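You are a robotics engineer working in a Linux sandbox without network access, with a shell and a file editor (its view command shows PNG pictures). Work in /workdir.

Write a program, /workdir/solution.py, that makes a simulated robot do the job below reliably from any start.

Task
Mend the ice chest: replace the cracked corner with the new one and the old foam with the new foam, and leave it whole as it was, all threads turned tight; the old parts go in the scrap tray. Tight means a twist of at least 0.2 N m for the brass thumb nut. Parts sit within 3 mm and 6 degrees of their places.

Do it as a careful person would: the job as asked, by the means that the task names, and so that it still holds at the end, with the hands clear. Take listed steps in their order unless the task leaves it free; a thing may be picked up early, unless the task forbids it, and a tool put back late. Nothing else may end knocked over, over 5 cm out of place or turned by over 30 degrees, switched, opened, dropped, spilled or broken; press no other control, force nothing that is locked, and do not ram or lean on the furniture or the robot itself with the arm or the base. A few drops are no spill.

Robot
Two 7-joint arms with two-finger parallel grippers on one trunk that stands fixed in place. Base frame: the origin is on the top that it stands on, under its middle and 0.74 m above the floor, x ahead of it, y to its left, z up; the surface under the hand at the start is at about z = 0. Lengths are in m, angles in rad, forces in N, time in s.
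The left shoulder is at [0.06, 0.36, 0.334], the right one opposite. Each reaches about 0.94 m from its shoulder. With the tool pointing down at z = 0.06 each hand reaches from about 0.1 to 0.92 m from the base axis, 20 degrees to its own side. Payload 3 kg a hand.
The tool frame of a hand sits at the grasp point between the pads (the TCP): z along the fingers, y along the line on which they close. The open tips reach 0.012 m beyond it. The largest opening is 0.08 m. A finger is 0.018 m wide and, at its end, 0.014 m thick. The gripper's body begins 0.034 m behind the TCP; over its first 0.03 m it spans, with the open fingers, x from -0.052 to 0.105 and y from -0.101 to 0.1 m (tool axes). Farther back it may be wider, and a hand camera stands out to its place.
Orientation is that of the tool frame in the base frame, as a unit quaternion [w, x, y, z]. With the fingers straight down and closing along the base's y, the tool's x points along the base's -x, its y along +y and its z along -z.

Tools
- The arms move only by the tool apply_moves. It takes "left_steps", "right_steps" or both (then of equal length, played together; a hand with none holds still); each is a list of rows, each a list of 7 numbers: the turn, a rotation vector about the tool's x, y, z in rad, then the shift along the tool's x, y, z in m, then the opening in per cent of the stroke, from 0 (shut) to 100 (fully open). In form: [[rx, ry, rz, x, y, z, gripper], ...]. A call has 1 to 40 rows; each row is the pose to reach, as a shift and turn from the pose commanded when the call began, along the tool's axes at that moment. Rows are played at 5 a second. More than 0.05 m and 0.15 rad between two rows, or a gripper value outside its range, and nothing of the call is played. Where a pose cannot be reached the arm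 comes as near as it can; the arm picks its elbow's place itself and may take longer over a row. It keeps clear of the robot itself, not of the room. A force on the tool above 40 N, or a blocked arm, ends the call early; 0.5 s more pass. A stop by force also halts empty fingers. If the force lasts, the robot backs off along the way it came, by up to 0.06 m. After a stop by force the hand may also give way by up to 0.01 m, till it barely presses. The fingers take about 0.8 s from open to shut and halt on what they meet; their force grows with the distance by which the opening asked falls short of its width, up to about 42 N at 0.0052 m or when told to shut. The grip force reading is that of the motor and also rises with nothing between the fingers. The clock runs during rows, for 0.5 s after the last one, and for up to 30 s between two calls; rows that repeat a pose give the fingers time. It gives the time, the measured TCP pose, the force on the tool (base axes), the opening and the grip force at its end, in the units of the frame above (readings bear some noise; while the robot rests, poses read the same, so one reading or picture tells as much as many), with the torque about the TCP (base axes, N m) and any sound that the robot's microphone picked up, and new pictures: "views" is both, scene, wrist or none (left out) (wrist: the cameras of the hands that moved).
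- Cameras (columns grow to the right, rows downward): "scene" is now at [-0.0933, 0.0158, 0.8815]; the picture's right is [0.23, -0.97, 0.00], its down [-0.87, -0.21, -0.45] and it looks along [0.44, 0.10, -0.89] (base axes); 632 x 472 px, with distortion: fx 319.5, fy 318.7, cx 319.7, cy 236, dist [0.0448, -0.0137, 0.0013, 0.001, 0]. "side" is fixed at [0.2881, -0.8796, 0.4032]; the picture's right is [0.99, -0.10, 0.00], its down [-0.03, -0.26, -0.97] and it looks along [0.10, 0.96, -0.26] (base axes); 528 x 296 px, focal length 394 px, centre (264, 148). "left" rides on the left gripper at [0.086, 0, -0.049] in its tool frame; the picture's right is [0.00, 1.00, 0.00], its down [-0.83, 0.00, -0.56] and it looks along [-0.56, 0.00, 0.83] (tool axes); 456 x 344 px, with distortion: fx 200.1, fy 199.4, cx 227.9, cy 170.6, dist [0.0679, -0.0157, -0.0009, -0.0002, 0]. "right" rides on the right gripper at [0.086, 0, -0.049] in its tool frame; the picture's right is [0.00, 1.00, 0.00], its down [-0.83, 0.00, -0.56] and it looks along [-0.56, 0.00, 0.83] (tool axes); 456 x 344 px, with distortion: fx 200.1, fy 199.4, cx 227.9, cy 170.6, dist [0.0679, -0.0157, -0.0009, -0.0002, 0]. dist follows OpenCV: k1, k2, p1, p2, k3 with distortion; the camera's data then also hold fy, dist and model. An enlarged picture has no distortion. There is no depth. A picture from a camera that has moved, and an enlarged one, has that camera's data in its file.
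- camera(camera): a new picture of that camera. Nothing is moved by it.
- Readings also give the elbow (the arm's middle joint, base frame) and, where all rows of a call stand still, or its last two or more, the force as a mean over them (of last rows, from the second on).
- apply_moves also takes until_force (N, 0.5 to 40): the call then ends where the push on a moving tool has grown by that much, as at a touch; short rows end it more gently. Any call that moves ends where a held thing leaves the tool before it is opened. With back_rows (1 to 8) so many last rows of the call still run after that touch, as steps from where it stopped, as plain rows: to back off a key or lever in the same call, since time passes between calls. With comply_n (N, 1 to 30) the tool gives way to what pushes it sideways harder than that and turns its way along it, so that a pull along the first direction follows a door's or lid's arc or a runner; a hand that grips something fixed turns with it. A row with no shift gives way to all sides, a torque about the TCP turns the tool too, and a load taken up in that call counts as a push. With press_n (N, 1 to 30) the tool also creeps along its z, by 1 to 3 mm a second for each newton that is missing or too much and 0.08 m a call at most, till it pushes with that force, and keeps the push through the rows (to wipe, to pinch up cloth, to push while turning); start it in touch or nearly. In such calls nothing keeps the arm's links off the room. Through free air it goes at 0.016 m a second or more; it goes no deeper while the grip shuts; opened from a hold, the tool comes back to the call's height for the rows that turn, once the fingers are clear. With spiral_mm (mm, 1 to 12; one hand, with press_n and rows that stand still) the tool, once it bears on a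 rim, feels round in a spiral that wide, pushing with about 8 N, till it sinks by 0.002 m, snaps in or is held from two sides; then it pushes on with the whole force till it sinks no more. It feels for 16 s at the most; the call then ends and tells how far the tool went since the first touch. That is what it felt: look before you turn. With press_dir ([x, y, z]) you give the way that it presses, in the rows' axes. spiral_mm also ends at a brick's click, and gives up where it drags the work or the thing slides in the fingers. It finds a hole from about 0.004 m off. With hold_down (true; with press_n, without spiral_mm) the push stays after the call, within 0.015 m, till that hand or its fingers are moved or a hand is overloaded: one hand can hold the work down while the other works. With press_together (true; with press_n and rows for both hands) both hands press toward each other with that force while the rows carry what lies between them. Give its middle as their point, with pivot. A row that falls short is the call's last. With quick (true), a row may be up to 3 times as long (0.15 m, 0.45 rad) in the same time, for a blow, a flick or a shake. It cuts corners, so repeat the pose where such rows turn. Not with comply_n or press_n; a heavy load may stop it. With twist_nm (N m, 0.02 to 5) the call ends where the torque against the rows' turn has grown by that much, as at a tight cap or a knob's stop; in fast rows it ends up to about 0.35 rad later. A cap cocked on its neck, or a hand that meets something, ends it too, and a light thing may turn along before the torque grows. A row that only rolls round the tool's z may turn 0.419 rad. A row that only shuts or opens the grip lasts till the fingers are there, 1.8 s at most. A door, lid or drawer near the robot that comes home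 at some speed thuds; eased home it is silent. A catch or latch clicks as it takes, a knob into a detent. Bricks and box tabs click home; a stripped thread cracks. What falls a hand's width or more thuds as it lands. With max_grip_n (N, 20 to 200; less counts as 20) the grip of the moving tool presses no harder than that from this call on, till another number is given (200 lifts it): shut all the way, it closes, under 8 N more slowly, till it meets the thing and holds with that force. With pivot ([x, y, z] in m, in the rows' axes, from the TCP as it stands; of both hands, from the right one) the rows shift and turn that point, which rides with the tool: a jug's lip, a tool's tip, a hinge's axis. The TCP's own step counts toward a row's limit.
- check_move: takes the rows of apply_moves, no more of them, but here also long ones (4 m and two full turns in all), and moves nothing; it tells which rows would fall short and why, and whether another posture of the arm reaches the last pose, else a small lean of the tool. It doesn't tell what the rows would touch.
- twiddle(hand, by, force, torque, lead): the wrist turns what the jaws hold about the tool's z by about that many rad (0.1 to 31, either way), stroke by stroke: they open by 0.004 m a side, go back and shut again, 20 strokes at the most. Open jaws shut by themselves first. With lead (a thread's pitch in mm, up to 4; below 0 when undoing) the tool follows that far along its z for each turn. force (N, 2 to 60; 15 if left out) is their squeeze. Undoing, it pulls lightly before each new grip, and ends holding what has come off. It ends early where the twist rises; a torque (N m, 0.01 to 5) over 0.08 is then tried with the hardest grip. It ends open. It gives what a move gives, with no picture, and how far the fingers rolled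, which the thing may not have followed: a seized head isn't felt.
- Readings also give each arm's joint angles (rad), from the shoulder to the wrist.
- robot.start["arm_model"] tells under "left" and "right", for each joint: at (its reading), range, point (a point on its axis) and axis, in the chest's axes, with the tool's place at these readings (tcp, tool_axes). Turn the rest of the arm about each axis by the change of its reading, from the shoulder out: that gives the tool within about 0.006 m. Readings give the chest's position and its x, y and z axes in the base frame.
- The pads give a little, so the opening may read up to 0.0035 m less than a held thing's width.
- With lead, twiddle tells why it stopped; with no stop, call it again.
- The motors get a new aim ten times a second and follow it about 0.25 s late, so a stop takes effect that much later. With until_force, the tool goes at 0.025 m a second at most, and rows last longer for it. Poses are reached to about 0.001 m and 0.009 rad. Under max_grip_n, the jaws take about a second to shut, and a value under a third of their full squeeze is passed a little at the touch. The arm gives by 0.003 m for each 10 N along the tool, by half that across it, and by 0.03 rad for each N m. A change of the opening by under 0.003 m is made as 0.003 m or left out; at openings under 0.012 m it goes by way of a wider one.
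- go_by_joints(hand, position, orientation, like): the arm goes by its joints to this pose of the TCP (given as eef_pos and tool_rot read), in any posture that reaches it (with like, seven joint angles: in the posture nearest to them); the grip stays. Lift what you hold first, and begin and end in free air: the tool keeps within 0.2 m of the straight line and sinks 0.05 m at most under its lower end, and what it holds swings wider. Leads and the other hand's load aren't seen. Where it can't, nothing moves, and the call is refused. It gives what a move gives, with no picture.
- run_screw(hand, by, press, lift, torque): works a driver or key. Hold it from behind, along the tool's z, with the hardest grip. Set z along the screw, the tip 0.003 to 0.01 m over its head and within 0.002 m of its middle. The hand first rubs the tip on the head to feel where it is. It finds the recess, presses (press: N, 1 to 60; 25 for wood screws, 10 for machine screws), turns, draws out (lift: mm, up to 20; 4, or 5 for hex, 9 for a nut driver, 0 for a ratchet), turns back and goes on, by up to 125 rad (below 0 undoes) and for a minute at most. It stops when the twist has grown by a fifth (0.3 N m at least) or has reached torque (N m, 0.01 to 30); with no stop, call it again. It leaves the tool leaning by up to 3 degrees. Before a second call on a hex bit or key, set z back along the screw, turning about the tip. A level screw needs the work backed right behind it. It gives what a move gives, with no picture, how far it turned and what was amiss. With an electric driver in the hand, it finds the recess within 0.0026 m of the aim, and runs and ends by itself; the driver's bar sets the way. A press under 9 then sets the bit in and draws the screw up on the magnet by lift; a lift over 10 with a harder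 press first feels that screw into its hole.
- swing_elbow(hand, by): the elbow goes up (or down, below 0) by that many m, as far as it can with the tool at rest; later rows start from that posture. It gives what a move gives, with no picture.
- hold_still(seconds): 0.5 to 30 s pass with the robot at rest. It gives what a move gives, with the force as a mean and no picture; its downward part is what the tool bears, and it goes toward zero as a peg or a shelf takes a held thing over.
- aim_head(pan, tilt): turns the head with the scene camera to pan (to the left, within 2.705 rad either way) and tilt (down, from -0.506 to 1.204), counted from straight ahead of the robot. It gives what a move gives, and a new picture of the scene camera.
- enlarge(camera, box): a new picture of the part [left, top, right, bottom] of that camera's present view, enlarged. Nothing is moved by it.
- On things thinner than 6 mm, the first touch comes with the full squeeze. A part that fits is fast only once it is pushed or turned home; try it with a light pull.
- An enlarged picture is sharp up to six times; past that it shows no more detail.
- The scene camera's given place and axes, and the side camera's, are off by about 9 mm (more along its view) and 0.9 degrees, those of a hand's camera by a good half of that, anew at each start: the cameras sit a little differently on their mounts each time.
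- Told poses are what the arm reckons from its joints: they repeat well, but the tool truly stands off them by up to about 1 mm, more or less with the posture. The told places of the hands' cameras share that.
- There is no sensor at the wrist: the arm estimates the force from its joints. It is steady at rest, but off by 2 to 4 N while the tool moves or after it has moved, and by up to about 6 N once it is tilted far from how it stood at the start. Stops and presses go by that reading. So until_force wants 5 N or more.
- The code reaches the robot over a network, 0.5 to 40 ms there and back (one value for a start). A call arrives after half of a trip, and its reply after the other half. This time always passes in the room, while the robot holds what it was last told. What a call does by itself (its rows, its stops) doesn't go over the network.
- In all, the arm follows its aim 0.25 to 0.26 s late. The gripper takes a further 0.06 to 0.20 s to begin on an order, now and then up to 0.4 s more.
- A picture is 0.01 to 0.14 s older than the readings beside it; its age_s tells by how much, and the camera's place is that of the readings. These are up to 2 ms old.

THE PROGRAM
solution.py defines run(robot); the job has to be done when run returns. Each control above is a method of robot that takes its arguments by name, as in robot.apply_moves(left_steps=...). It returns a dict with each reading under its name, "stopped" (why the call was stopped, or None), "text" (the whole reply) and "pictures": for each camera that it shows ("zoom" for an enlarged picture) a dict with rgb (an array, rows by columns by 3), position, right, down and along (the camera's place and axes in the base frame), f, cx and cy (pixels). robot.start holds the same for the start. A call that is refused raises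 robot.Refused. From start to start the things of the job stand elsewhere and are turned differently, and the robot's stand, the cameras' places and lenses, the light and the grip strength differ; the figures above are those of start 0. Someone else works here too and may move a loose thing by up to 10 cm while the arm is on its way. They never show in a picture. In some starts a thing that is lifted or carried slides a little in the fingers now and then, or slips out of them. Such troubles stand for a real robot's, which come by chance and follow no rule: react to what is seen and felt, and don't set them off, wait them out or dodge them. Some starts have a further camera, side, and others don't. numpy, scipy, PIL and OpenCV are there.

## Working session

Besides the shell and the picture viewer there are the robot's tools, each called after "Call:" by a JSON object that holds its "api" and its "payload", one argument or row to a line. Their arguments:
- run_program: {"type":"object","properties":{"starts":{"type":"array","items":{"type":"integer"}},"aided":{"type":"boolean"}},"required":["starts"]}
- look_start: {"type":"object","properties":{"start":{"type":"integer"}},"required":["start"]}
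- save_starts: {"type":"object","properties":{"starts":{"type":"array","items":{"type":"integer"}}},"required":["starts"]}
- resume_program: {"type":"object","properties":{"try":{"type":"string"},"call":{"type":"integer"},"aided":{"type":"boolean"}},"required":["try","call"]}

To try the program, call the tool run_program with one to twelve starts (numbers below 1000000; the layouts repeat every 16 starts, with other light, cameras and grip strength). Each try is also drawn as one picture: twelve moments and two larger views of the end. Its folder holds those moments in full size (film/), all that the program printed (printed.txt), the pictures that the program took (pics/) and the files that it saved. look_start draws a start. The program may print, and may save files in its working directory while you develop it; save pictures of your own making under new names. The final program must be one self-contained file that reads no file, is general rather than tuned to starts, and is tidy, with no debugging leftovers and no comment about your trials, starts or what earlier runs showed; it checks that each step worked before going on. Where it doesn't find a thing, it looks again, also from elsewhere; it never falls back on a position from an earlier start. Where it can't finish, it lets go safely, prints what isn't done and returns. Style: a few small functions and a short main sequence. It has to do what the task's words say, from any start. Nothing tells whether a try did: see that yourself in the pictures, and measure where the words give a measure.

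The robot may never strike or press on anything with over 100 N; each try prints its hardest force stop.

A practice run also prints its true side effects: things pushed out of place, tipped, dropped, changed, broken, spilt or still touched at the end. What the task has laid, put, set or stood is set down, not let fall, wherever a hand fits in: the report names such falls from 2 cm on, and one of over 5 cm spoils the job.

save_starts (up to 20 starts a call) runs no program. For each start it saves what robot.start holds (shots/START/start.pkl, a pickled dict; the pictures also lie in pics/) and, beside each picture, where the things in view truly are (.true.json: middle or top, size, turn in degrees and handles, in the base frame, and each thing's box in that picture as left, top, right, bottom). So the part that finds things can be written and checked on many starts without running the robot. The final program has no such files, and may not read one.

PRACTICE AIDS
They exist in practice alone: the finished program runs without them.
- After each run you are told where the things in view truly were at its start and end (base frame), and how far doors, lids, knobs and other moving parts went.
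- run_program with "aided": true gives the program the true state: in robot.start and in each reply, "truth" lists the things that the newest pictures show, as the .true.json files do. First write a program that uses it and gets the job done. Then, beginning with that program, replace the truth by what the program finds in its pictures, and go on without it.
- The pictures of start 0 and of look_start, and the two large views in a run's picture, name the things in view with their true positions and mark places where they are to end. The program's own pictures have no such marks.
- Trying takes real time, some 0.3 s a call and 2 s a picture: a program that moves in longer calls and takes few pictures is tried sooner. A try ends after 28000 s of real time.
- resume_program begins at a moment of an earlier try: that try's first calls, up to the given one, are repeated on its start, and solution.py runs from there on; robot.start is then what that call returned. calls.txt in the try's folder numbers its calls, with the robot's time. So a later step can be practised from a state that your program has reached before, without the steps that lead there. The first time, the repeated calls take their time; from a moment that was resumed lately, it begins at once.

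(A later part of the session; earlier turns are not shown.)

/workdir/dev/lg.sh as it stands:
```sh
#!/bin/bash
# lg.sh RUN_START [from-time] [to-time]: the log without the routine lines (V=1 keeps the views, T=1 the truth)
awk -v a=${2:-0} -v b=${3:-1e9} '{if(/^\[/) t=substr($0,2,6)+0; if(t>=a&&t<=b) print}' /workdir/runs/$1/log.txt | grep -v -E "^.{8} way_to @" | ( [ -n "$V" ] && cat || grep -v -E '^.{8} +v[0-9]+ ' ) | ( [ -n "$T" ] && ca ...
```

```bash
cd /workdir && f(){ T=1 V=1 dev/lg.sh 015_start$1 $2 $3 | grep -v -E "truth (short|long|stand|lid|leaflet|chest leaf|$4)|low_way|check " | cut -c1-175; echo ------; }; f 196 700 735 "ice|brass|clamp|foam|scrap|corner s|new c" | head -24; f 199 742 765 "ice|brass|clamp|scrap|corner|cracked|old" | head -20;  f 193 2130 2165 "ice|brass|clamp|scrap|corner s|cracked|foam" | head -30; f 205 596 638 "ice|brass|clamp|scrap|corner s|new|foam" | tail -32
```

```text
[ 710.8] v75 CORNER cr 0.82 sh 0.82 len 0.481 tint 0.71 (254.3,-214.9,24.5) y-167.0 l90.0
[ 713.7] truth new foam 0.18 -0.218 0.02 -46.0 90
[ 713.7] #199 apply_moves STOP row 5: FORCE [0.2486, -0.186, 0.0536] [1.0, -1.0, 2.0]
[ 714.6] truth new foam 0.18 -0.217 0.02 -46.0 90
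[ 714.6] take -> False width 0.0801 at (244.7,-171.5,80.3) y103.1 l29.9 
[ 714.6] plan -> right src (249.6,-194.5,39.2) y103.0 l30.0 roll 0.3 dst (480.2,-165.6,43.2) y1.4 l30.0 seat (-36.1,-0.5,28.5) y0.0 l90.0 
[ 715.8] v76 CORNER cr 0.82 sh 0.82 len 0.481 tint 0.68 (254.7,-214.9,24.5) y-167.0 l90.0
[ 718.5] truth new foam 0.181 -0.218 0.02 -45.0 90
[ 718.5] #205 apply_moves STOP row 5: FORCE [0.2491, -0.1864, 0.0535] [2.3, -1.0, -2.0]
[ 719.4] take -> False width 0.0801 at (245.1,-171.8,80.1) y102.9 l30.2 
[ 719.4] plan -> right src (250.0,-194.5,39.2) y103.0 l30.0 roll 0.3 dst (480.2,-165.6,43.2) y1.4 l30.0 seat (-36.1,-0.5,28.5) y0.0 l90.0 
[ 720.6] v77 CORNER cr 0.82 sh 0.82 len 0.482 tint 0.71 (254.5,-215.0,24.5) y-167.0 l90.0
[ 720.6] v77 CORNER cr 0.83 sh 0.83 len 0.488 tint 0.70 (254.6,-215.0,25.4) y-167.0 l89.8
[ 723.2] truth new foam 0.181 -0.219 0.02 -45.0 90
[ 723.2] #211 apply_moves STOP row 5: FORCE [0.2485, -0.1869, 0.0537] [2.0, 0.7, 1.4]
[ 724.1] take -> False width 0.0801 at (244.3,-172.1,79.9) y103.1 l30.2 
[ 724.1] plan -> right src (249.8,-194.6,39.2) y103.0 l30.0 roll 0.3 dst (480.2,-165.6,43.2) y1.4 l30.0 seat (-36.1,-0.5,28.5) y0.0 l90.0 
[ 725.3] v78 CORNER cr 0.82 sh 0.82 len 0.484 tint 0.69 (254.5,-214.8,24.5) y-167.0 l90.0
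[ 725.3] v78 CORNER cr 0.83 sh 0.83 len 0.489 tint 0.69 (254.6,-214.8,25.2) y-167.0 l89.7
[ 727.9] truth new foam 0.181 -0.219 0.019 -45.0 91
[ 727.9] #217 apply_moves STOP row 5: FORCE [0.2487, -0.1871, 0.053] [2.2, 0.3, -2.0]
[ 728.8] take -> False width 0.0801 at (245.0,-172.2,79.8) y103.0 l30.1 
[ 728.8] plan -> right src (249.8,-194.4,39.2) y103.0 l30.0 roll 0.3 dst (480.2,-165.6,43.2) y1.4 l30.0 seat (-36.1,-0.5,28.5) y0.0 l90.0 
[ 730.0] v79 CORNER cr 0.82 sh 0.82 len 0.482 tint 0.71 (254.4,-215.0,24.5) y-166.9 l90.0
[ 742.7] v86 FOAM cr 0.95 sh 0.95 len 0.231 tint 0.66 (324.9,-63.8,20.7) y-120.3 l76.6
[ 742.7] v86 FOAM cr 0.97 sh 0.97 len 0.236 tint 0.66 (324.8,-64.2,20.8) y-119.3 l76.0
[ 745.1] #276 apply_moves STOP row 3: FORCE [0.289, -0.096, 0.0662] [1.4, 0.1, 2.8]
[ 746.3] take -> False width 0.0533 at (278.7,-99.5,94.1) y52.9 l19.7 
[ 746.3] plan -> none 
[ 746.3] plan -> right RELAY src (296.1,-93.2,41.9) y52.8 l19.4 roll -0.7 dst (221.4,-237.6,52.3) y76.2 l38.0 seat (222.9,-231.4,6.4) y-103.8 l22.0 
[ 748.4] v87 FOAM cr 0.95 sh 0.95 len 0.231 tint 0.68 (325.0,-63.8,20.7) y-120.3 l76.6
[ 748.4] v87 FOAM cr 0.97 sh 0.97 len 0.237 tint 0.68 (324.9,-64.2,20.7) y-119.4 l75.9
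[ 750.9] #282 apply_moves STOP row 3: FORCE [0.2874, -0.096, 0.0659] [0.4, 0.6, 3.9]
[ 752.0] take -> False width 0.0533 at (278.5,-99.9,94.1) y52.5 l19.5 
[ 752.0] plan -> none 
[ 752.0] plan -> right RELAY src (296.2,-93.3,41.9) y52.8 l19.4 roll -0.7 dst (159.6,-224.5,52.3) y61.3 l38.0 seat (162.7,-218.9,6.4) y-118.7 l22.0 
[ 754.1] v88 FOAM cr 0.95 sh 0.95 len 0.231 tint 0.72 (324.9,-63.8,20.7) y-120.3 l76.6
[ 754.1] v88 FOAM cr 0.97 sh 0.97 len 0.236 tint 0.72 (324.8,-64.2,20.8) y-119.4 l75.9
[ 756.6] #288 apply_moves STOP row 3: FORCE [0.2881, -0.0954, 0.0657] [0.8, -0.1, 5.4]
[ 757.6] take -> False width 0.0533 at (278.9,-100.3,94.2) y53.2 l19.4 
[ 757.6] plan -> none 
[ 757.6] plan -> right RELAY src (296.1,-93.2,41.9) y52.8 l19.4 roll -0.7 dst (214.6,-269.4,52.3) y43.8 l38.0 seat (219.2,-265.0,6.4) y-136.2 l22.0 
[ 759.7] v89 FOAM cr 0.94 sh 0.94 len 0.231 tint 0.67 (324.8,-63.8,20.7) y-120.3 l76.6
[ 759.7] v89 FOAM cr 0.97 sh 0.97 len 0.237 tint 0.67 (324.7,-64.2,20.8) y-119.3 l75.9
[2131.7] v367 CORNER cr 0.22 sh 0.39 len 0.114 tint 0.46 (169.3,-255.4,31.6) y116.3 l22.0
[2131.7] v367 CORNER cr 0.95 sh 0.95 len 0.277 tint 0.53 (167.2,-259.4,24.8) y118.7 l22.4
[2136.8] truth new corner 0.161 -0.294 0.016 128.0 22
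[2139.4] take -> False width 0.053 at (175.1,-229.2,112.9) y-105.0 l16.6 
[2139.4] plan -> left src (171.9,-264.3,48.7) y-147.3 l20.3 roll -0.4 dst (213.0,-7.2,175.3) y30.6 l30.0 seat (110.5,-65.5,152.0) y0.0 l0.0 
[2143.8] v368 CORNER cr 0.05 sh 0.18 len 0.058 tint 0.18 (170.8,-259.1,24.8) y114.2 l22.4
[2143.8] find !!!! new corner [ 0.1621 -0.2767 0.0169]
[2143.8] v369 CORNER cr 0.00 sh 0.00 len 0.000 tint 0.00 (220.3,-2.9,152.0) y-59.4 l0.0
[2143.8] v370 CORNER cr 0.75 sh 0.75 len 0.258 tint 0.37 (164.1,-277.1,24.0) y125.2 l22.5
[2143.8] v370 CORNER cr 0.85 sh 0.85 len 0.292 tint 0.38 (165.1,-276.4,25.4) y125.5 l22.0
[2143.8] v371 CORNER cr 0.71 sh 0.71 len 0.243 tint 0.37 (164.2,-277.2,24.0) y125.6 l22.5
[2143.8] v371 CORNER cr 0.83 sh 0.83 len 0.287 tint 0.38 (165.2,-276.4,25.5) y125.6 l22.2
[2143.8] spot -> True new corner left (165.1,-276.4,25.4) y125.5 l22.0 cpu8
[2143.8] take -> False width 0.062 at (182.7,-268.0,116.3) y-147.4 l20.1 cpu8
[2143.8] plan -> none 
[2143.8] plan -> none 
[2143.8] plan -> left loose RELAY src (191.8,-281.0,55.7) y180.0 l17.2 roll -1.0 dst (482.2,182.4,54.2) y-124.1 l29.7 seat (473.3,154.5,26.0) y-175.3 l0.0 
[2158.5] v372 CORNER cr 0.87 sh 0.87 len 0.371 tint 0.35 (165.3,-276.5,25.4) y126.0 l22.0
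[2163.4] truth new corner 0.158 -0.295 0.016 129.0 22
------
[ 619.1] v64 CORNER cr 0.12 sh 0.28 len 0.086 tint 0.20 (444.3,-44.2,24.4) y-61.6 l22.0
[ 619.1] v64 CORNER cr 0.22 sh 0.39 len 0.117 tint 0.21 (444.3,-39.5,17.4) y-56.3 l22.2
[ 619.1] find !!!! cracked corner [ 0.4485 -0.028 0.0165]
[ 619.1] v65 CORNER cr 0.00 sh 0.00 len 0.000 tint 0.00 (374.3,2.2,152.0) y-47.4 l0.0
[ 619.1] v66 CORNER cr 0.96 sh 0.96 len 0.280 tint 0.21 (444.3,-31.1,24.0) y-51.2 l22.5
[ 619.1] spot -> True cracked corner right (444.3,-31.1,24.0) y-51.2 l22.5 cpu4
[ 619.1] take -> False width 0.077 at (451.3,-65.3,114.7) y105.2 l0.4 cpu4
[ 619.1] plan -> none 
[ 619.1] plan -> right loose src (451.9,-52.8,43.5) y105.0 l17.2 roll 0.4 dst (426.9,-201.0,47.5) y65.7 l17.2 seat (37.3,12.7,28.0) y180.0 l22.5 
[ 627.6] v67 CORNER cr 0.94 sh 0.94 len 0.274 tint 0.30 (443.9,-30.7,24.0) y-51.2 l22.5
[ 627.6] v67 CORNER cr 0.95 sh 0.95 len 0.279 tint 0.30 (443.9,-30.4,23.7) y-50.5 l22.4
[ 632.7] truth cracked corner 0.453 0.005 0.016 -52.0 22
[ 634.4] truth cracked corner 0.455 0.006 0.016 -50.0 22
[ 635.7] take -> False width 0.0799 at (453.9,-60.8,112.3) y105.3 l17.1 
[ 635.7] plan -> none 
[ 635.7] plan -> right loose src (451.5,-52.4,43.5) y105.0 l17.2 roll 0.4 dst (426.9,-201.0,47.5) y65.7 l17.2 seat (37.3,12.7,28.0) y180.0 l22.5 
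[ 637.5] v68 CORNER cr 0.09 sh 0.27 len 0.078 tint 0.11 (443.3,-28.9,24.0) y-47.5 l22.5
[ 637.5] v68 CORNER cr 0.23 sh 0.40 len 0.121 tint 0.13 (441.5,-24.5,21.0) y-47.4 l30.4
[ 637.5] find !!!! cracked corner [ 0.4458 -0.0129 0.016 ]
[ 637.5] truth old foam 0.374 0.011 0.144 -46.0 0
[ 637.5] v69 CORNER cr 0.00 sh 0.46 len 0.022 tint 0.00 (374.3,2.2,152.0) y-47.4 l0.0
[ 637.5] v69 CORNER cr 0.01 sh 0.98 len 0.051 tint 0.00 (377.0,3.7,152.5) y-47.1 l0.3
[ 637.5] v70 CORNER cr 0.91 sh 0.91 len 0.271 tint 0.18 (452.3,-13.6,24.0) y-52.7 l22.5
[ 637.5] v70 CORNER cr 0.92 sh 0.92 len 0.270 tint 0.17 (452.2,-13.1,23.6) y-51.7 l22.1
[ 637.5] spot -> True cracked corner right (452.3,-13.6,24.0) y-52.7 l22.5 
[ 637.5] take -> False width 0.0799 at (453.4,-60.6,112.3) y104.7 l17.1 
[ 637.5] plan -> none 
[ 637.5] plan -> none 
[ 637.5] plan -> none 
[ 637.5] plan -> none 
[ 637.5] STEP FAILED scrap the cracked corner no hand gets at the cracked corner
------
```

```bash
cd /workdir; ls; wc -l src/*.py; cat dev/mk.sh; ls dev; ls tries 2>/dev/null | tail -20
```

```text
dev
mont.py
pics
runs
shots
solution.py
src
start0
  184 src/a_geometry.py
   53 src/b_shapes.py
  209 src/c_vision.py
  188 src/d_hand.py
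  582 src/e_job.py
 1216 total
#!/bin/bash
# mk.sh [extra dev files]: build solution.py with the debug wrapper;  mk.sh final: the clean file
cd /workdir
cat src/a_* src/b_* src/c_* src/d_* src/e_* > dev/core.py
if [ "$1" = final ]; then cp dev/core.py solution.py; else cat dev/core.py dev/debug.py "$@" > solution.py; fi
python -c "import ast;ast.parse(open('solution.py').read())"
core.py
debug.py
drops.py
ed.py
eps.py
explore8.py
heads.py
lg.sh
lib.py
mk.sh
ortho.py
pl.py
resume.sh
tools.py
x_drops.py
x_foam.py
x_stow.py
x_torque.py
```

```bash
cd /workdir; cat src/a_geometry.py src/b_shapes.py
```

```text
"""Mend the ice chest: nuts and bar off, cracked corner and old foam to the scrap tray, new foam and
new corner in, bar and nuts back on and tight.

Every thing is found by matching its known shape to the edges in a picture. Lengths are in m, angles
in rad, and a pose is a 4 x 4 matrix in the base frame.
"""
import collections
import itertools

import cv2
import numpy as np
from scipy.optimize import least_squares
from scipy.spatial import ConvexHull
from scipy.spatial.transform import Rotation


class Trouble(Exception):
    """A step cannot be finished."""


# ---------------------------------------------------------------- poses

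def shift(x=0.0, y=0.0, z=0.0):
    pose = np.eye(4)
    pose[:3, 3] = x, y, z
    return pose


def turn(x=0.0, y=0.0, z=0.0):
    """The pose that turns by the rotation vector (x, y, z)."""
    pose = np.eye(4)
    pose[:3, :3] = Rotation.from_rotvec([x, y, z]).as_matrix()
    return pose


def turns(count):
    """So many poses, turned evenly round z."""
    return [turn(z=2 * np.pi * k / count) for k in range(count)]


def lying(*down):
    """The attitude in which that direction of a thing points down."""
    return turn(*Rotation.align_vectors([(0, 0, -1)], [down])[0].as_rotvec())


def inv(pose):
    return np.linalg.inv(pose)


def carry(pose, points):
    return np.asarray(points) @ pose[:3, :3].T + pose[:3, 3]


def rotvec(pose):
    return Rotation.from_matrix(pose[:3, :3]).as_rotvec()


def heading(pose):
    """How far a nearly upright pose is turned about the vertical."""
    return np.arctan2(pose[..., 1, 0] - pose[..., 0, 1], pose[..., 0, 0] + pose[..., 1, 1])


def near(a, b, distance, angle=np.pi):
    """Whether two poses differ by no more than this."""
    return np.linalg.norm(a[:3, 3] - b[:3, 3]) <= distance and np.linalg.norm(rotvec(inv(a) @ b)) <= angle


def lean(pose):
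    """How far a pose's z stands off the vertical."""
    return np.arccos(np.clip(pose[..., 2, 2], -1, 1))


def nudged(pose, step, axes):
    """The pose shifted by step[:3] and turned about its origin by step[3:], both along the given axes."""
    place = pose[:3, 3]
    return shift(*(place + axes @ step[:3])) @ turn(*(axes @ step[3:6])) @ shift(*-place) @ pose


DOWN = turn(y=np.pi)  # the tool with its fingers straight down


# ---------------------------------------------------------------- shapes

def block(xs, ys, zs, radius=0.0, bevel=(0.0, 0.0)):
    """Corners of a box with rounded upright edges (one radius or four) and bevels at bottom and top."""
    points = []
    levels = [(zs[0], bevel[0]), (zs[0] + bevel[0], 0), (zs[1] - bevel[1], 0), (zs[1], bevel[1])]
    for k, r in enumerate(np.broadcast_to(radius, 4)):
        side = np.array([(1, 1), (-1, 1), (-1, -1), (1, -1)][k])
        corner = np.array([xs[int(side[0] > 0)], ys[int(side[1] > 0)]])
        for (z, inset), angle in itertools.product(levels, np.linspace(k, k + 1, 6) * np.pi / 2):
            arc = max(r - inset, 0) * np.array([np.cos(angle), np.sin(angle)])
            points.append([*(corner - side * max(r, inset) + arc), z])
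    return np.array(points)


def disc(radius, zs, bevel=(0.0, 0.0)):
    return block((-radius, radius), (-radius, radius), zs, radius, bevel)


def cut(points, low=(-1, -1, -1), high=(1, 1, 1)):
    return np.clip(points, low, high)


def hole(x, z, radius, facing):
    """Edge samples round the mouth of a hole in a face that looks up (1) or down (-1)."""
    angles = np.arange(16) * np.pi / 8
    return [[x + radius * c, radius * s, z, -s, c, 0, 0, 0, facing, 0, 0, facing, radius * np.pi / 8, 1]
            for c, s in zip(np.cos(angles), np.sin(angles))]


def hull_edges(hull, spacing):
    """Samples along the edges of a hull: point, direction, both face normals, length, sharpness."""
    samples = []
    for face, corners in enumerate(hull.simplices):
        for k, other in enumerate(hull.neighbors[face]):
            one, two = hull.equations[face, :3], hull.equations[other, :3]
            if other > face and one @ two < 0.999:
                a, b = hull.points[np.delete(corners, k)]
                length = np.linalg.norm(b - a)
                count = int(np.ceil(length / spacing))
                samples += [[*(a + (b - a) * (i + 0.5) / count), *((b - a) / length), *one, *two,
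                             length / count, one @ two < 0.5] for i in range(count)]
    return samples


class Shape:
    """A solid made of convex pieces, with samples along the edges that a camera may see."""

    def __init__(self, pieces, holes=(), spacing=0.002):
        self.pieces, self.holes = list(pieces), list(holes)
        hulls = [ConvexHull(np.unique(piece.round(7), axis=0)) for piece in pieces]
        self.planes = [np.unique(hull.equations.round(6), axis=0) for hull in hulls]
        self.corners = np.vstack([hull.points[hull.vertices] for hull in hulls])
        self.middle, self.size = (self.corners.min(0) + self.corners.max(0)) / 2, np.ptp(self.corners, axis=0)
        self.heart = (self.pieces[0].min(0) + self.pieces[0].max(0)) / 2  # the middle of its main piece
        edges = np.array([sample for hull in hulls for sample in hull_edges(hull, spacing)])
        point, one, two = edges[:, :3], 4e-4 * edges[:, 6:9], 4e-4 * edges[:, 9:12]
        seam = (self.gap(point + one + two) > 0) & (
            (self.gap(point + one - two) < 0) | (self.gap(point - one + two) < 0))
        self.edges = np.vstack([edges[~seam], np.reshape(holes, (-1, 14))])

    def gap(self, points):
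        """Roughly how far the points lie outside the solid; negative inside."""
        return np.min([(points @ p[:, :3].T + p[:, 3]).max(1) for p in self.planes], axis=0)

    def meets(self, other, pose, margin):
        """Whether another solid, which has that pose in this one's frame, comes within the margin of it."""
        own = carry(inv(pose), self.edges[:, :3])
        if (abs(other.middle.clip(own.min(0), own.max(0)) - other.middle) > other.size / 2 + margin).any():
            return False
        return min(other.gap(own).min(), self.gap(carry(pose, other.corners)).min()) < margin

    def resting(self, attitude):
        """The pose in which the solid lies in that attitude on the level plane, with its middle over the origin."""
        x, y, _ = carry(attitude, self.middle)
        return shift(-x, -y, -carry(attitude, self.corners)[:, 2].min()) @ attitude

    def hides(self, points, eye):
        """Which of the points this solid hides from the eye."""
        hidden = np.zeros(len(points), bool)
        for p in self.planes:
            outside, rate = points @ p[:, :3].T + p[:, 3] + 2e-4, (eye - points) @ p[:, :3].T
            crossing = -outside / np.where(rate == 0, 1e-12, rate)
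            enters, leaves = np.where(rate < 0, crossing, 0).max(1), np.where(rate >= 0, crossing, 1).min(1)
            hidden |= np.maximum(enters, 0) < np.minimum(leaves, 1)
        return hidden

    def outline(self, pose, view):
        """Points, directions and lengths of the silhouette and the sharp edges that the view shows."""
        eye = carry(inv(pose), view.eye)
        sight = eye - self.edges[:, :3]
        one, two = ((self.edges[:, k:k + 3] * sight).sum(1) > 0 for k in (6, 9))
        edges = self.edges[(one != two) | (one & two & (self.edges[:, 13] > 0))]
        edges = edges[~self.hides(edges[:, :3], eye)]
        edges = edges[view.shows(carry(pose, edges[:, :3]))]
        return edges[:, :3], edges[:, 3:6], edges[:, 12]


def joined(placed):
    """One shape from (shape, pose) pairs."""
    return Shape([carry(pose, piece) for shape, pose in placed for piece in shape.pieces], spacing=0.003)


def corner_wall(zs):
    """The pieces of the rounded L-shaped wall that the pocket and the corner's skirt both have."""
    rims = [[(-0.0205, -0.0105 - r)] + [(0.0105 + r * np.sin(a), -0.0105 - r * np.cos(a))
                                        for a in np.linspace(0, np.pi / 2, 4)] + [(0.0105 + r, 0.0205)]
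            for r in (0.010, 0.014)]
    return [np.array([(*xy, z) for rim in rims for xy in rim[k:k + 2] for z in zs]) for k in range(5)]


# The chest's frame lies on the bench under its middle, with the broken corner at +x, -y.
DECK = 0.152  # height of the upturned bottom of the chest
STUDS = [shift(0.0439, -0.0611, DECK), shift(0.1061, 0.0011, DECK)]
NUT_SEATS = [stud @ shift(z=0.012) for stud in STUDS]
THREAD = 0.006  # how far above its seat a nut leaves the thread
BAR_SEAT = shift(0.075, -0.03, DECK + 0.003) @ turn(z=np.pi / 4)
CORNER_SEAT = shift(0.1105, -0.0655, DECK)
FOAM_SEAT = shift(0.1105, -0.0655, 0.116)

BAND = block((-0.135, 0.135), (-0.09, 0.09), (0.106, DECK), 0.014, (0, 0.0015))
FOOT = block((-0.024, 0.024), (-0.024, 0.024), (DECK, 0.178), 0.013, (0, 0.002))
CHEST = Shape([cut(BAND, high=(1, 1, 0.116)), cut(BAND, (-1, -1, 0.116), (0.09, 1, 1)),
               cut(BAND, (0.09, -0.045, 0.116))]
              + [carry(FOAM_SEAT, piece) for piece in corner_wall((0, 0.01))]
              + [FOOT + (0.1095 * x, 0.064 * y, 0) for x, y in ((1, 1), (-1, 1), (-1, -1))]
              + [carry(stud, piece) for stud in STUDS
                 for piece in (disc(0.008, (0, 0.003)), disc(0.003, (0.003, 0.021), (0, 0.0013)))])
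NUT = Shape([disc(0.012, (0, 0.012))], hole(0, 0.012, 0.004, 1) + hole(0, 0, 0.004, -1))
BAR = Shape([block((-0.055, 0.055), (-0.0078, 0.0078), (0, 0.009))],
            sum((hole(x, z, 0.004, up) for x in (-0.044, 0.044) for z, up in ((0, -1), (0.009, 1))), []))
FOAM = Shape([block((-0.02, 0.02), (-0.02, 0.02), (0, 0.056), 0.009, (0.003, 0.003))])
TONGUE = [(x, y, z) for x, half in ((0.02, 0.016), (0.0615, 0.0125)) for y in (-half, half) for z in (0, 0.003)]
CORNER = Shape([block((-0.0245, 0.0245), (-0.0245, 0.0245), (0, 0.025), (0, 0, 0, 0.014), (0, 0.001)),
                carry(turn(z=0.75 * np.pi), TONGUE)] + corner_wall((-0.026, 0)))
TRAY = Shape([block((-0.097, 0.097), (-0.0595, 0.0595), (0, 0.004), 0.007)]
             + [carry(half, wall) for half in turns(2) for wall in (
                 block((0.097, 0.1), (-0.056, 0.056), (0, 0.03)), block((-0.094, 0.094), (0.0595, 0.0625), (0, 0.03)))])
POST = block((-0.018, 0.018), (-0.018, 0.018), (0.004, 0.058), 0.008, (0, 0.002))
STAND = Shape([block((-0.097, 0.097), (-0.032, 0.032), (0, 0.004)), POST + (0.059, 0, 0), POST - (0.045, 0, 0)])
BENCH = Shape([block((-1, 1), (-1, 1), (-0.5, 0))], spacing=1)
BODY = Shape([block((-0.137, 0.137), (-0.092, 0.092), (0, 0.106), 0.014),  # of the chest, with handles and latch
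              block((-0.15, 0.15), (-0.044, 0.044), (0.055, 0.09)), block((-0.018, 0.018), (-0.1, 0), (0.015, 0.055))],
             spacing=0.01)
ARM_FOOT = Shape([disc(0.08, (0, 0.3))], spacing=0.05)
# The leaflet leans back behind the tray; its frame lies under the tray's middle, along the base's axes.
LEAFLET = Shape([np.array([(x, y, z) for x, z in ((0.075, 0), (0.27, 0), (0.27, 0.27)) for y in (-0.27, 0.27)])],
                spacing=0.1)
FINGER = Shape([block((-0.009, 0.009), (0, 0.014), (-0.01, 0.012)),
                np.vstack([block((-0.009, 0.009), (0.002, 0.015), (-0.01, -0.009)),
                           block((-0.011, 0.011), (0.012, 0.028), (-0.036, -0.026))])], spacing=0.004)
PALM = Shape([block((-0.053, 0.036), (-0.105, 0.105), (-0.16, -0.031)),
              block((0.036, 0.109), (-0.02, 0.02), (-0.1, -0.029))], spacing=0.015)
WRIST = Shape([block((-0.06, 0.16), (-0.09, 0.09), (-0.3, -0.15), 0.05)], spacing=0.03)  # x toward the shoulder
```

```bash
cd /workdir; cat src/c_vision.py
```

```text
# ---------------------------------------------------------------- seeing

# How far off a pose may be, along and about x, y and z: that of a thing on a known level, of the same through
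# a camera that is off, of one that may be leaning on something, and (in the tool's axes) of one between the pads.
FLAT = (0.01, 0.01, 0, 0, 0, 0.1)
SEEMING = (0.015, 0.015, 0.015, 0.015, 0.015, 0.1)
ASKEW = (0.01, 0.01, 0.008, 0.25, 0.25, 0.1)
IN_HAND = (0.004, 0.0005, 0.004, 0.01, 0.15, 0.01)


class View:
    """An enlarged picture, the pose of its camera, and the (shape, pose) pairs that block its sight."""

    def __init__(self, picture, correction=np.eye(4), blockers=()):
        self.rgb, self.f = picture['rgb'], picture['f']
        self.centre = np.array([picture['cx'], picture['cy']])
        self.told, self.blockers = camera_pose(picture), list(blockers)
        self.pose = self.told @ correction
        self.shade = np.log(cv2.GaussianBlur(self.rgb.astype(np.float32), (0, 0), 0.8) + 25)

    @property
    def eye(self):
        return self.pose[:3, 3]

    def pixels(self, points, pose=None):
        local = carry(inv(self.pose if pose is None else pose), points)
        return self.centre + self.f * local[..., :2] / np.maximum(local[..., 2:], 1e-3)

    def grain(self, points):
        """The size of a pixel at the points."""
        return carry(inv(self.pose), points)[..., 2] / self.f

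    def shows(self, points):
        pixels = self.pixels(points)
        seen = ((pixels > 3) & (pixels < np.array(self.rgb.shape[1::-1]) - 4)).all(1)
        for shape, pose in self.blockers:
            seen &= ~shape.hides(carry(inv(pose), points), carry(inv(pose), self.eye))
        return seen

    def flatten(self, points, height):
        """Where the lines of sight through the points meet the level plane at that height."""
        return self.eye + (points - self.eye) * (height - self.eye[2]) / (points[..., 2:] - self.eye[2])

    def levelled(self, pose, point):
        """The pose, set upright on the bench so that this point of its frame stays where it is seen."""
        return shift(*self.flatten(carry(pose, point), point[2])) @ turn(z=heading(pose)) @ shift(*-point)

    def plan(self, image, middle, half, cell):
        """The image as a map of the level plane through middle; rows run along y, columns along x."""
        x, y = np.meshgrid(*[np.arange(-half, half + 1) * cell] * 2)
        blur = max(0.3, 0.5 * cell / self.grain(middle))
        return sample(cv2.GaussianBlur(image, (0, 0), blur), self.pixels(middle + np.dstack([x, y, 0 * x])))


def camera_pose(picture):
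    pose = shift(*picture['position'])
    pose[:3, :3] = Rotation.from_matrix(np.transpose([picture[k] for k in ('right', 'down', 'along')])).as_matrix()
    return pose


def sample(image, pixels):
    return cv2.remap(image, pixels.astype(np.float32), None, cv2.INTER_LINEAR, borderMode=cv2.BORDER_REPLICATE)


def edge_matches(shape, pose, view, reach):
    """For each visible edge sample: its point, its normal in the picture, the pixel of the likeliest
    edge within reach, how clear that edge is (0 to 1), and the sample's length."""
    points, directions, lengths = shape.outline(pose, view)
    if len(points) < 8:
        return np.zeros((1, 3)), np.zeros((1, 2)), np.zeros((1, 2)), np.zeros(1), np.ones(1)
    placed = carry(pose, points)
    pixels = view.pixels(placed)
    along = view.pixels(carry(pose, points + 1e-4 * directions)) - pixels
    along /= np.linalg.norm(along, axis=1, keepdims=True) + 1e-9
    normals = along[:, ::-1] * (1, -1)
    span = np.clip(reach / view.grain(placed), 2, 40)
    steps = np.arange(-np.ceil(span.max()) - 2, np.ceil(span.max()) + 2.1, 0.5)
    lines = pixels[:, None] + steps[:, None] * normals[:, None]
    profile = np.mean([sample(view.shade, lines + k * along[:, None]) for k in (-2, 0, 2)], axis=0)
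    steps, slope = steps[2:-2], np.linalg.norm(profile[:, 4:] - profile[:, :-4], axis=2)
    peak = (slope >= np.roll(slope, 1, 1)) & (slope >= np.roll(slope, -1, 1)) & (abs(steps) <= span[:, None])
    merit = peak * np.sqrt(slope) * np.exp(-(steps / span[:, None]) ** 2)
    rows, best = np.arange(len(points)), merit.argmax(1).clip(1, len(steps) - 2)
    before, top, after = (slope[rows, best + k] for k in (-1, 0, 1))
    offset = steps[best] + 0.25 * np.clip((after - before) / (2 * top - before - after + 1e-9), -1, 1)
    clarity = np.clip((top - 0.02) / 0.06, 0, 1) * (merit.max(1) > 0)
    return points, normals, pixels + offset[:, None] * normals, clarity, lengths


def support(shape, pose, view):
    """The share and the length of the shape's visible outline that lies on an edge in the picture."""
    near = max(0.0008, 1.5 * view.grain(pose[:3, 3]))
    points, _, found, clarity, lengths = edge_matches(shape, pose, view, 2 * near)
    placed = carry(pose, points)
    miss = np.linalg.norm(view.pixels(placed) - found, axis=1) * view.grain(placed)
    length = lengths @ (clarity * np.exp(-(miss / near) ** 2))
    return length / lengths.sum(), length


def fit(shape, pose, views, slack, reach=0.004, axes=np.eye(3), mount=np.zeros(6)):
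    """Moves the pose till the shape's edges lie on those of the views. slack tells how far it may be off,
    along and about the axes, and mount the same for the camera, whose pose is corrected in the views."""
    spread = np.concatenate([slack, mount])
    free, first, x = spread > 0, [view.pose for view in views], np.zeros(np.count_nonzero(spread))

    def poses(values):
        step = np.zeros(12)
        step[free] = values * spread[free]
        return nudged(pose, step[:6], axes), [start @ shift(*step[6:9]) @ turn(*step[9:]) for start in first]

    def misses(values):
        moved, cameras = poses(values)
        return np.concatenate([((view.pixels(carry(moved, points), camera) - found) * normals).sum(1) * scale
                               for view, camera, (points, normals, found, scale) in zip(views, cameras, matches)]
                              + [values])

    def loss(squares):
        tame = 1 / (1 + squares)
        terms = weights * np.array([np.log1p(squares), tame, -tame ** 2])
        terms[:, -len(x):] = squares[-len(x):], np.ones(len(x)), np.zeros(len(x))
        return terms

    for span in np.geomspace(reach, 0.001, 5):
        moved, matches, weights = poses(x)[0], [], []
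        for view in views:
            points, normals, found, clarity, lengths = edge_matches(shape, moved, view, span)
            grain = view.grain(carry(moved, points))
            matches.append((points, normals, found, grain / np.maximum(span / 3, 0.7 * grain)))
            weights.append(clarity * lengths / 0.004)
        weights = np.concatenate(weights + [np.ones(len(x))])
        x = least_squares(misses, x, loss=loss, max_nfev=12).x
        for view, camera in zip(views, poses(x)[1]):
            view.pose = camera
    return poses(x)[0]


def likeness(shade, colours):
    """How like one of the colours each pixel is, from 0 to 1; hue counts for more than brightness."""
    miss = shade[..., None, :] - np.log(np.array(colours, np.float32).reshape(-1, 3) + 25)
    brighter = miss.mean(-1)
    return np.exp(-((miss - brighter[..., None]) ** 2).sum(-1) / 0.14 ** 2 - (brighter / 0.6) ** 2).max(-1)


def credit(shape, pose, view, colour):
    """From 0 to 1, how surely the view shows the shape there: by its edges, if enough of them are in sight
    and the colour just inside them is right."""
    share, length = support(shape, pose, view)
    if length == 0:
        return 0.0
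    points = carry(pose, 0.85 * shape.outline(pose, view)[0] + 0.15 * shape.middle)
    tint = likeness(sample(view.shade, view.pixels(points)[None]), colour).mean()
    return share * min(1, tint / 0.12) * min(1, length / shape.size.sum())


def likeliest(matches, least=0.0):
    """The best of the (credit, pose) pairs, of which no more are drawn once one is plain; no pose if none has
    the least credit."""
    best = least, None
    for match in matches:
        best = max(best, match, key=lambda pair: pair[0])
        if best[0] > 0.84:
            break
    return best


def blobs(view, colour, width):
    """Points on the lines of sight to patches of that colour and width (in pixels), the clearest first."""
    scale = min(1, 16 / width)
    like = cv2.resize(likeness(view.shade, colour), None, fx=scale, fy=scale, interpolation=cv2.INTER_AREA)
    merit = cv2.GaussianBlur(like, (0, 0), width * scale / 4) - cv2.GaussianBlur(like, (0, 0), width * scale * 0.8)
    rows, columns = np.nonzero((merit == cv2.dilate(merit, np.ones((15, 15)))) & (merit > 0.06))
    rays = ((np.column_stack([columns, rows]) + 0.5) / scale - view.centre) / view.f
    return carry(view.pose, np.column_stack([rays, np.ones(len(rays))]))[np.argsort(-merit[rows, columns])]


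def edge_map(view, middle, half, cell):
    """A map of the edges round middle, as the cosine and sine of twice their direction."""
    image = view.plan(view.shade, middle, half, cell)
    dx, dy = (cv2.Sobel(image, cv2.CV_32F, *order, scale=0.25) for order in ((1, 0), (0, 1)))
    power = (dx * dx + dy * dy).sum(2, keepdims=True) + 0.1 ** 2
    return cv2.GaussianBlur(np.dstack([(dy * dy - dx * dx).sum(2), -2 * (dx * dy).sum(2)]) / power, (0, 0), 1)


def search(shape, rests, view, place, radius):
    """Likely poses, the best first, for the shape within radius of place and lying in one of the poses rests."""
    size = shape.size.max()
    cell, guesses = max(size / 70, radius / 80), []
    wide, far = int(1.1 * size / cell), int(radius / cell) + 1
    height = np.mean([np.quantile(carry(rest, shape.corners)[:, 2], 0.7) for rest in rests])
    middle = np.array([place[0], place[1], height])
    edges = edge_map(view, middle, wide + far, cell)
    for rest in rests:
        pose = shift(place[0], place[1]) @ rest
        points, directions, lengths = shape.outline(pose, view)
        if len(points) < 8:
            continue
        flat = view.flatten(carry(pose, points), height)
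        along = view.flatten(carry(pose, points + 1e-4 * directions), height) - flat
        angle = 2 * np.arctan2(along[:, 1], along[:, 0])
        column, row = np.clip(np.rint((flat - middle)[:, :2] / cell), -wide, wide).astype(int).T + wide
        pattern = np.zeros((2 * wide + 1, 2 * wide + 1, 2), np.float32)
        np.add.at(pattern, (row, column), lengths[:, None] * np.column_stack([np.cos(angle), np.sin(angle)]))
        _, score, _, spot = cv2.minMaxLoc(cv2.matchTemplate(edges, pattern, cv2.TM_CCORR))
        guesses.append((score / np.sqrt(lengths.sum()), shift(*(np.array(spot) - far) * cell) @ pose))
    guesses.sort(key=lambda guess: -guess[0])
    poses = [fit(shape, guess, [view], FLAT, 3 * cell) for _, guess in guesses[:6]]
    return sorted(poses, key=lambda pose: -np.prod(support(shape, pose, view)))
```

```bash
cd /workdir; cat src/d_hand.py
```

```text
# ---------------------------------------------------------------- the robot

TRAVEL = 0.25  # height of the TCP at which the hand passes over everything
TOUCH = 12  # force that ends a move toward something, in N


def around(place, half):
    """The corners of a cube round a place."""
    return np.asarray(place) + half * np.array(list(itertools.product((-1, 1), repeat=3)))


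def enlarged(robot, camera, lens, pose, points):
    """A picture from the camera at that pose, enlarged to the box round the points."""
    local = carry(inv(pose), points)
    rays = local[:, :2] / np.maximum(local[:, 2:], 0.02)
    bulge = 1 + lens.get('dist', [0])[0] * np.minimum((rays ** 2).sum(1, keepdims=True), 1.5)
    pixels = (lens['cx'], lens['cy']) + lens['f'] * rays * bulge
    size = np.array(lens['rgb'].shape[1::-1])
    low = np.clip(pixels.min(0), 0, size - 40)
    box = [int(edge) for edge in (*low, *np.clip(pixels.max(0), low + 40, size))]
    return robot.enlarge(camera=camera, box=box)['pictures']['zoom']


def high(pose):
    """The pose, raised to the height for travelling."""
    return shift(z=max(TRAVEL - pose[2, 3], 0)) @ pose


def standoff(pose):
    """The pose from which the hand looks at what it will grip, or has gripped, at that pose."""
    return shift(z=0.04) @ pose @ shift(z=-0.03)


class Head:
    """The scene camera, aimed at the bench."""

    def __init__(self, robot):
        self.robot, self.correction = robot, np.eye(4)
        self.lens = robot.aim_head(pan=0.05, tilt=1.17)['pictures']['scene']

    def look(self, points, blockers):
        picture = enlarged(self.robot, 'scene', self.lens, camera_pose(self.lens) @ self.correction, points)
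        return View(picture, self.correction, blockers)


class Hand:
    """One arm with its gripper and its camera."""

    def __init__(self, robot, side):
        self.robot, self.side, self.sign = robot, side, 1 if side == 'left' else -1
        self.read(robot.start)
        self.shoulder = np.array(robot.start['arm_model'][side]['point'][0][:2])
        self.opening = min(self.width, 0.08)
        self.lens = robot.start['pictures'][side]
        self.mount = inv(self.pose) @ camera_pose(self.lens)
        self.correction, self.calibrated = np.eye(4), False
        self.load = []  # the shape of what it holds, with its pose in the tool frame

    def read(self, reply):
        """Takes in the readings of a reply, and gives the reason for its stop, if any."""
        w, x, y, z = reply[self.side + '_tool_rot']
        self.pose = shift(*reply[self.side + '_eef_pos']) @ turn(*Rotation.from_quat([x, y, z, w]).as_rotvec())
        self.width = reply[self.side + '_grip_width']
        self.roll = self.sign * (reply[self.side + '_joint angles'][6] + np.pi / 4)
        return reply.get('stopped') or ''

    def polar(self, pose):
        """A tool pose as distance and bearing from the shoulder, height, and the wrist's roll off its middle."""
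        x, y = (pose[..., :2, 3] - self.shoulder).T
        roll, least = heading(pose @ DOWN) - np.arctan2(y, x) + self.sign * np.pi / 4, self.roll / 7 - np.pi
        return np.array([np.hypot(x, y), np.arctan2(y, x), pose[..., 2, 3], (roll - least) % (2 * np.pi) + least])

    def upright(self, reach, bearing, height, roll):
        """The tool pose, fingers down, that has these polar values."""
        x, y = self.shoulder + reach * np.array([np.cos(bearing), np.sin(bearing)])
        return shift(x, y, height) @ turn(z=bearing + roll - self.sign * np.pi / 4) @ DOWN

    def over(self, place, height, roll):
        """The upright tool pose over a place, or as near to it as the arm comes with ease."""
        reach, bearing, _, _ = self.polar(shift(*place) @ DOWN)
        return self.upright(np.clip(reach, 0.34, 0.72), bearing, height, roll)

    def strain(self, poses):
        """How awkward the tool poses are for this arm; infinite where one is plainly out of reach."""
        tilt, roll, wrist = lean(poses @ DOWN), self.polar(poses)[3], self.polar(poses @ shift(z=-0.21))[0]
        reached = (tilt < 1.1) & (abs(roll) < 2.7) & (wrist > 0.27) & (wrist < 0.8)
        return np.where(reached, 2 * tilt + 2 * np.maximum(tilt - 0.5, 0) + (roll / 2.6) ** 4, np.inf)

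    def path(self, goals, step, angle):
        """Poses from the present one through the goals, round the shoulder and within the wrist's range."""
        poses = [self.pose]
        for goal in goals:
            a, b = self.polar(poses[-1]), self.polar(goal)
            lean_a, lean_b = (rotvec(inv(self.upright(*p)) @ pose) for p, pose in ((a, poses[-1]), (b, goal)))
            span = np.linalg.norm((b - a)[:3] * (1, max(a[0], b[0]), 1))
            swing = abs(b[1] + b[3] - a[1] - a[3]) + np.linalg.norm(lean_b - lean_a)
            count = int(max(span / step, swing / angle)) + 1
            poses += [self.upright(*(a + (b - a) * s)) @ turn(*(lean_a + (lean_b - lean_a) * s))
                      for s in np.arange(1, count + 1) / count]
        return poses[1:]

    def rows(self, poses):
        """The poses as rows from the present one, with turns that run on past half a circle."""
        rows = [[0.0] * 7]
        for pose in poses:
            step = inv(self.pose) @ pose
            short = rotvec(step)
            long = short * (1 - 2 * np.pi / max(np.linalg.norm(short), 1e-6))
            swing = min(short, long, key=lambda vector: np.linalg.norm(vector - rows[-1][:3]))
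            rows.append([*swing.tolist(), *step[:3, 3].tolist(), self.opening / 0.0008])
        return {self.side + '_steps': rows[1:]}

    def reaches(self, *goals):
        try:
            return 'fall short' not in self.robot.check_move(**self.rows(self.path(goals, 0.2, 0.6)))['text']
        except self.robot.Refused:
            return False

    def go(self, *goals, step=0.04, **limits):
        """Moves through the goals, and tells whether it got to the last one without a stop."""
        poses = self.path(goals, step, 0.11) + [goals[-1]]
        for batch in (poses[first:first + 20] for first in range(0, len(poses), 20)):
            stop = self.read(self.robot.apply_moves(**self.rows(batch), **limits))
            if stop or not near(self.pose, batch[-1], 0.006, 0.035):
                return False
        return True

    def travel(self, goal):
        """Goes up, across and down to the goal, or straight to one that is near by."""
        if near(self.pose, goal, 0.06, 0.2):
            return self.go(goal)
        return self.go(high(self.pose), high(goal), goal)

    def swing(self, bearing):
        """Takes the arm high and round its shoulder to that bearing, with the elbow upright."""
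        self.go(high(self.pose))
        now = self.polar(self.pose)[1]
        for angle in np.linspace(now, bearing, int(abs(bearing - now) / 1.2) + 2):
            pose = self.upright(0.52 if abs(angle) > 2 else 0.4, angle, 0.45, 0)
            self.read(self.robot.go_by_joints(
                hand=self.side, position=pose[:3, 3].tolist(),
                orientation=np.roll(Rotation.from_matrix(pose[:3, :3]).as_quat(), 1).tolist(),
                like=[float(-self.sign * angle), -0.3, 0, 2.2, 0, 1.2, -0.8]))

    @property
    def stowed(self):
        return abs(self.polar(self.pose)[1]) > 2.2

    @property
    def holding(self):
        return self.opening == 0 and self.width > 0.003

    def jaws(self, opening, force=200):
        self.opening = opening
        self.read(self.robot.apply_moves(**self.rows([self.pose] * 3), max_grip_n=force))

    def twiddle(self, **how):
        """Turns a nut and gives the reason for the stop, if any. Unless the nut has come off, the hand ends open
        and rolled as it began."""
        start, stop = self.pose, self.read(self.robot.twiddle(hand=self.side, force=40, **how))
        self.opening = 0 if 'come off' in stop else max(self.width, 0.036)
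        if self.opening:
            self.go(shift(*(self.pose - start)[:3, 3]) @ start)
        return stop

    def let_go(self, opening):
        """Opens the fingers and draws back to where the camera sees what they held."""
        self.jaws(min(max(opening, self.width + 0.008), 0.08))
        self.load = []
        self.go(self.pose @ shift(z=-0.03), standoff(self.pose))

    def fingers(self, opening):
        return [(FINGER, half @ shift(y=opening / 2)) for half in turns(2)] + self.load

    def clears(self, pose, opening, solids, margin=0.0):
        """Whether the hand at that pose, with its load, keeps that far from the (shape, pose) pairs."""
        x, y, _ = carry(inv(pose), [*self.shoulder, pose[2, 3]])
        limbs = self.fingers(opening) + [(PALM, np.eye(4)), (WRIST, turn(z=np.arctan2(y, x)))]
        return not any(limb.meets(shape, inv(pose @ offset) @ where, margin)
                       for shape, where in solids for limb, offset in limbs)

    def look(self, points, blockers):
        picture = enlarged(self.robot, self.side, self.lens, self.pose @ self.mount, points)
        self.pose = camera_pose(picture) @ inv(self.mount)
        own = [(shape, self.pose @ offset) for shape, offset in self.fingers(self.width)]
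        return View(picture, self.correction, blockers + own)
```

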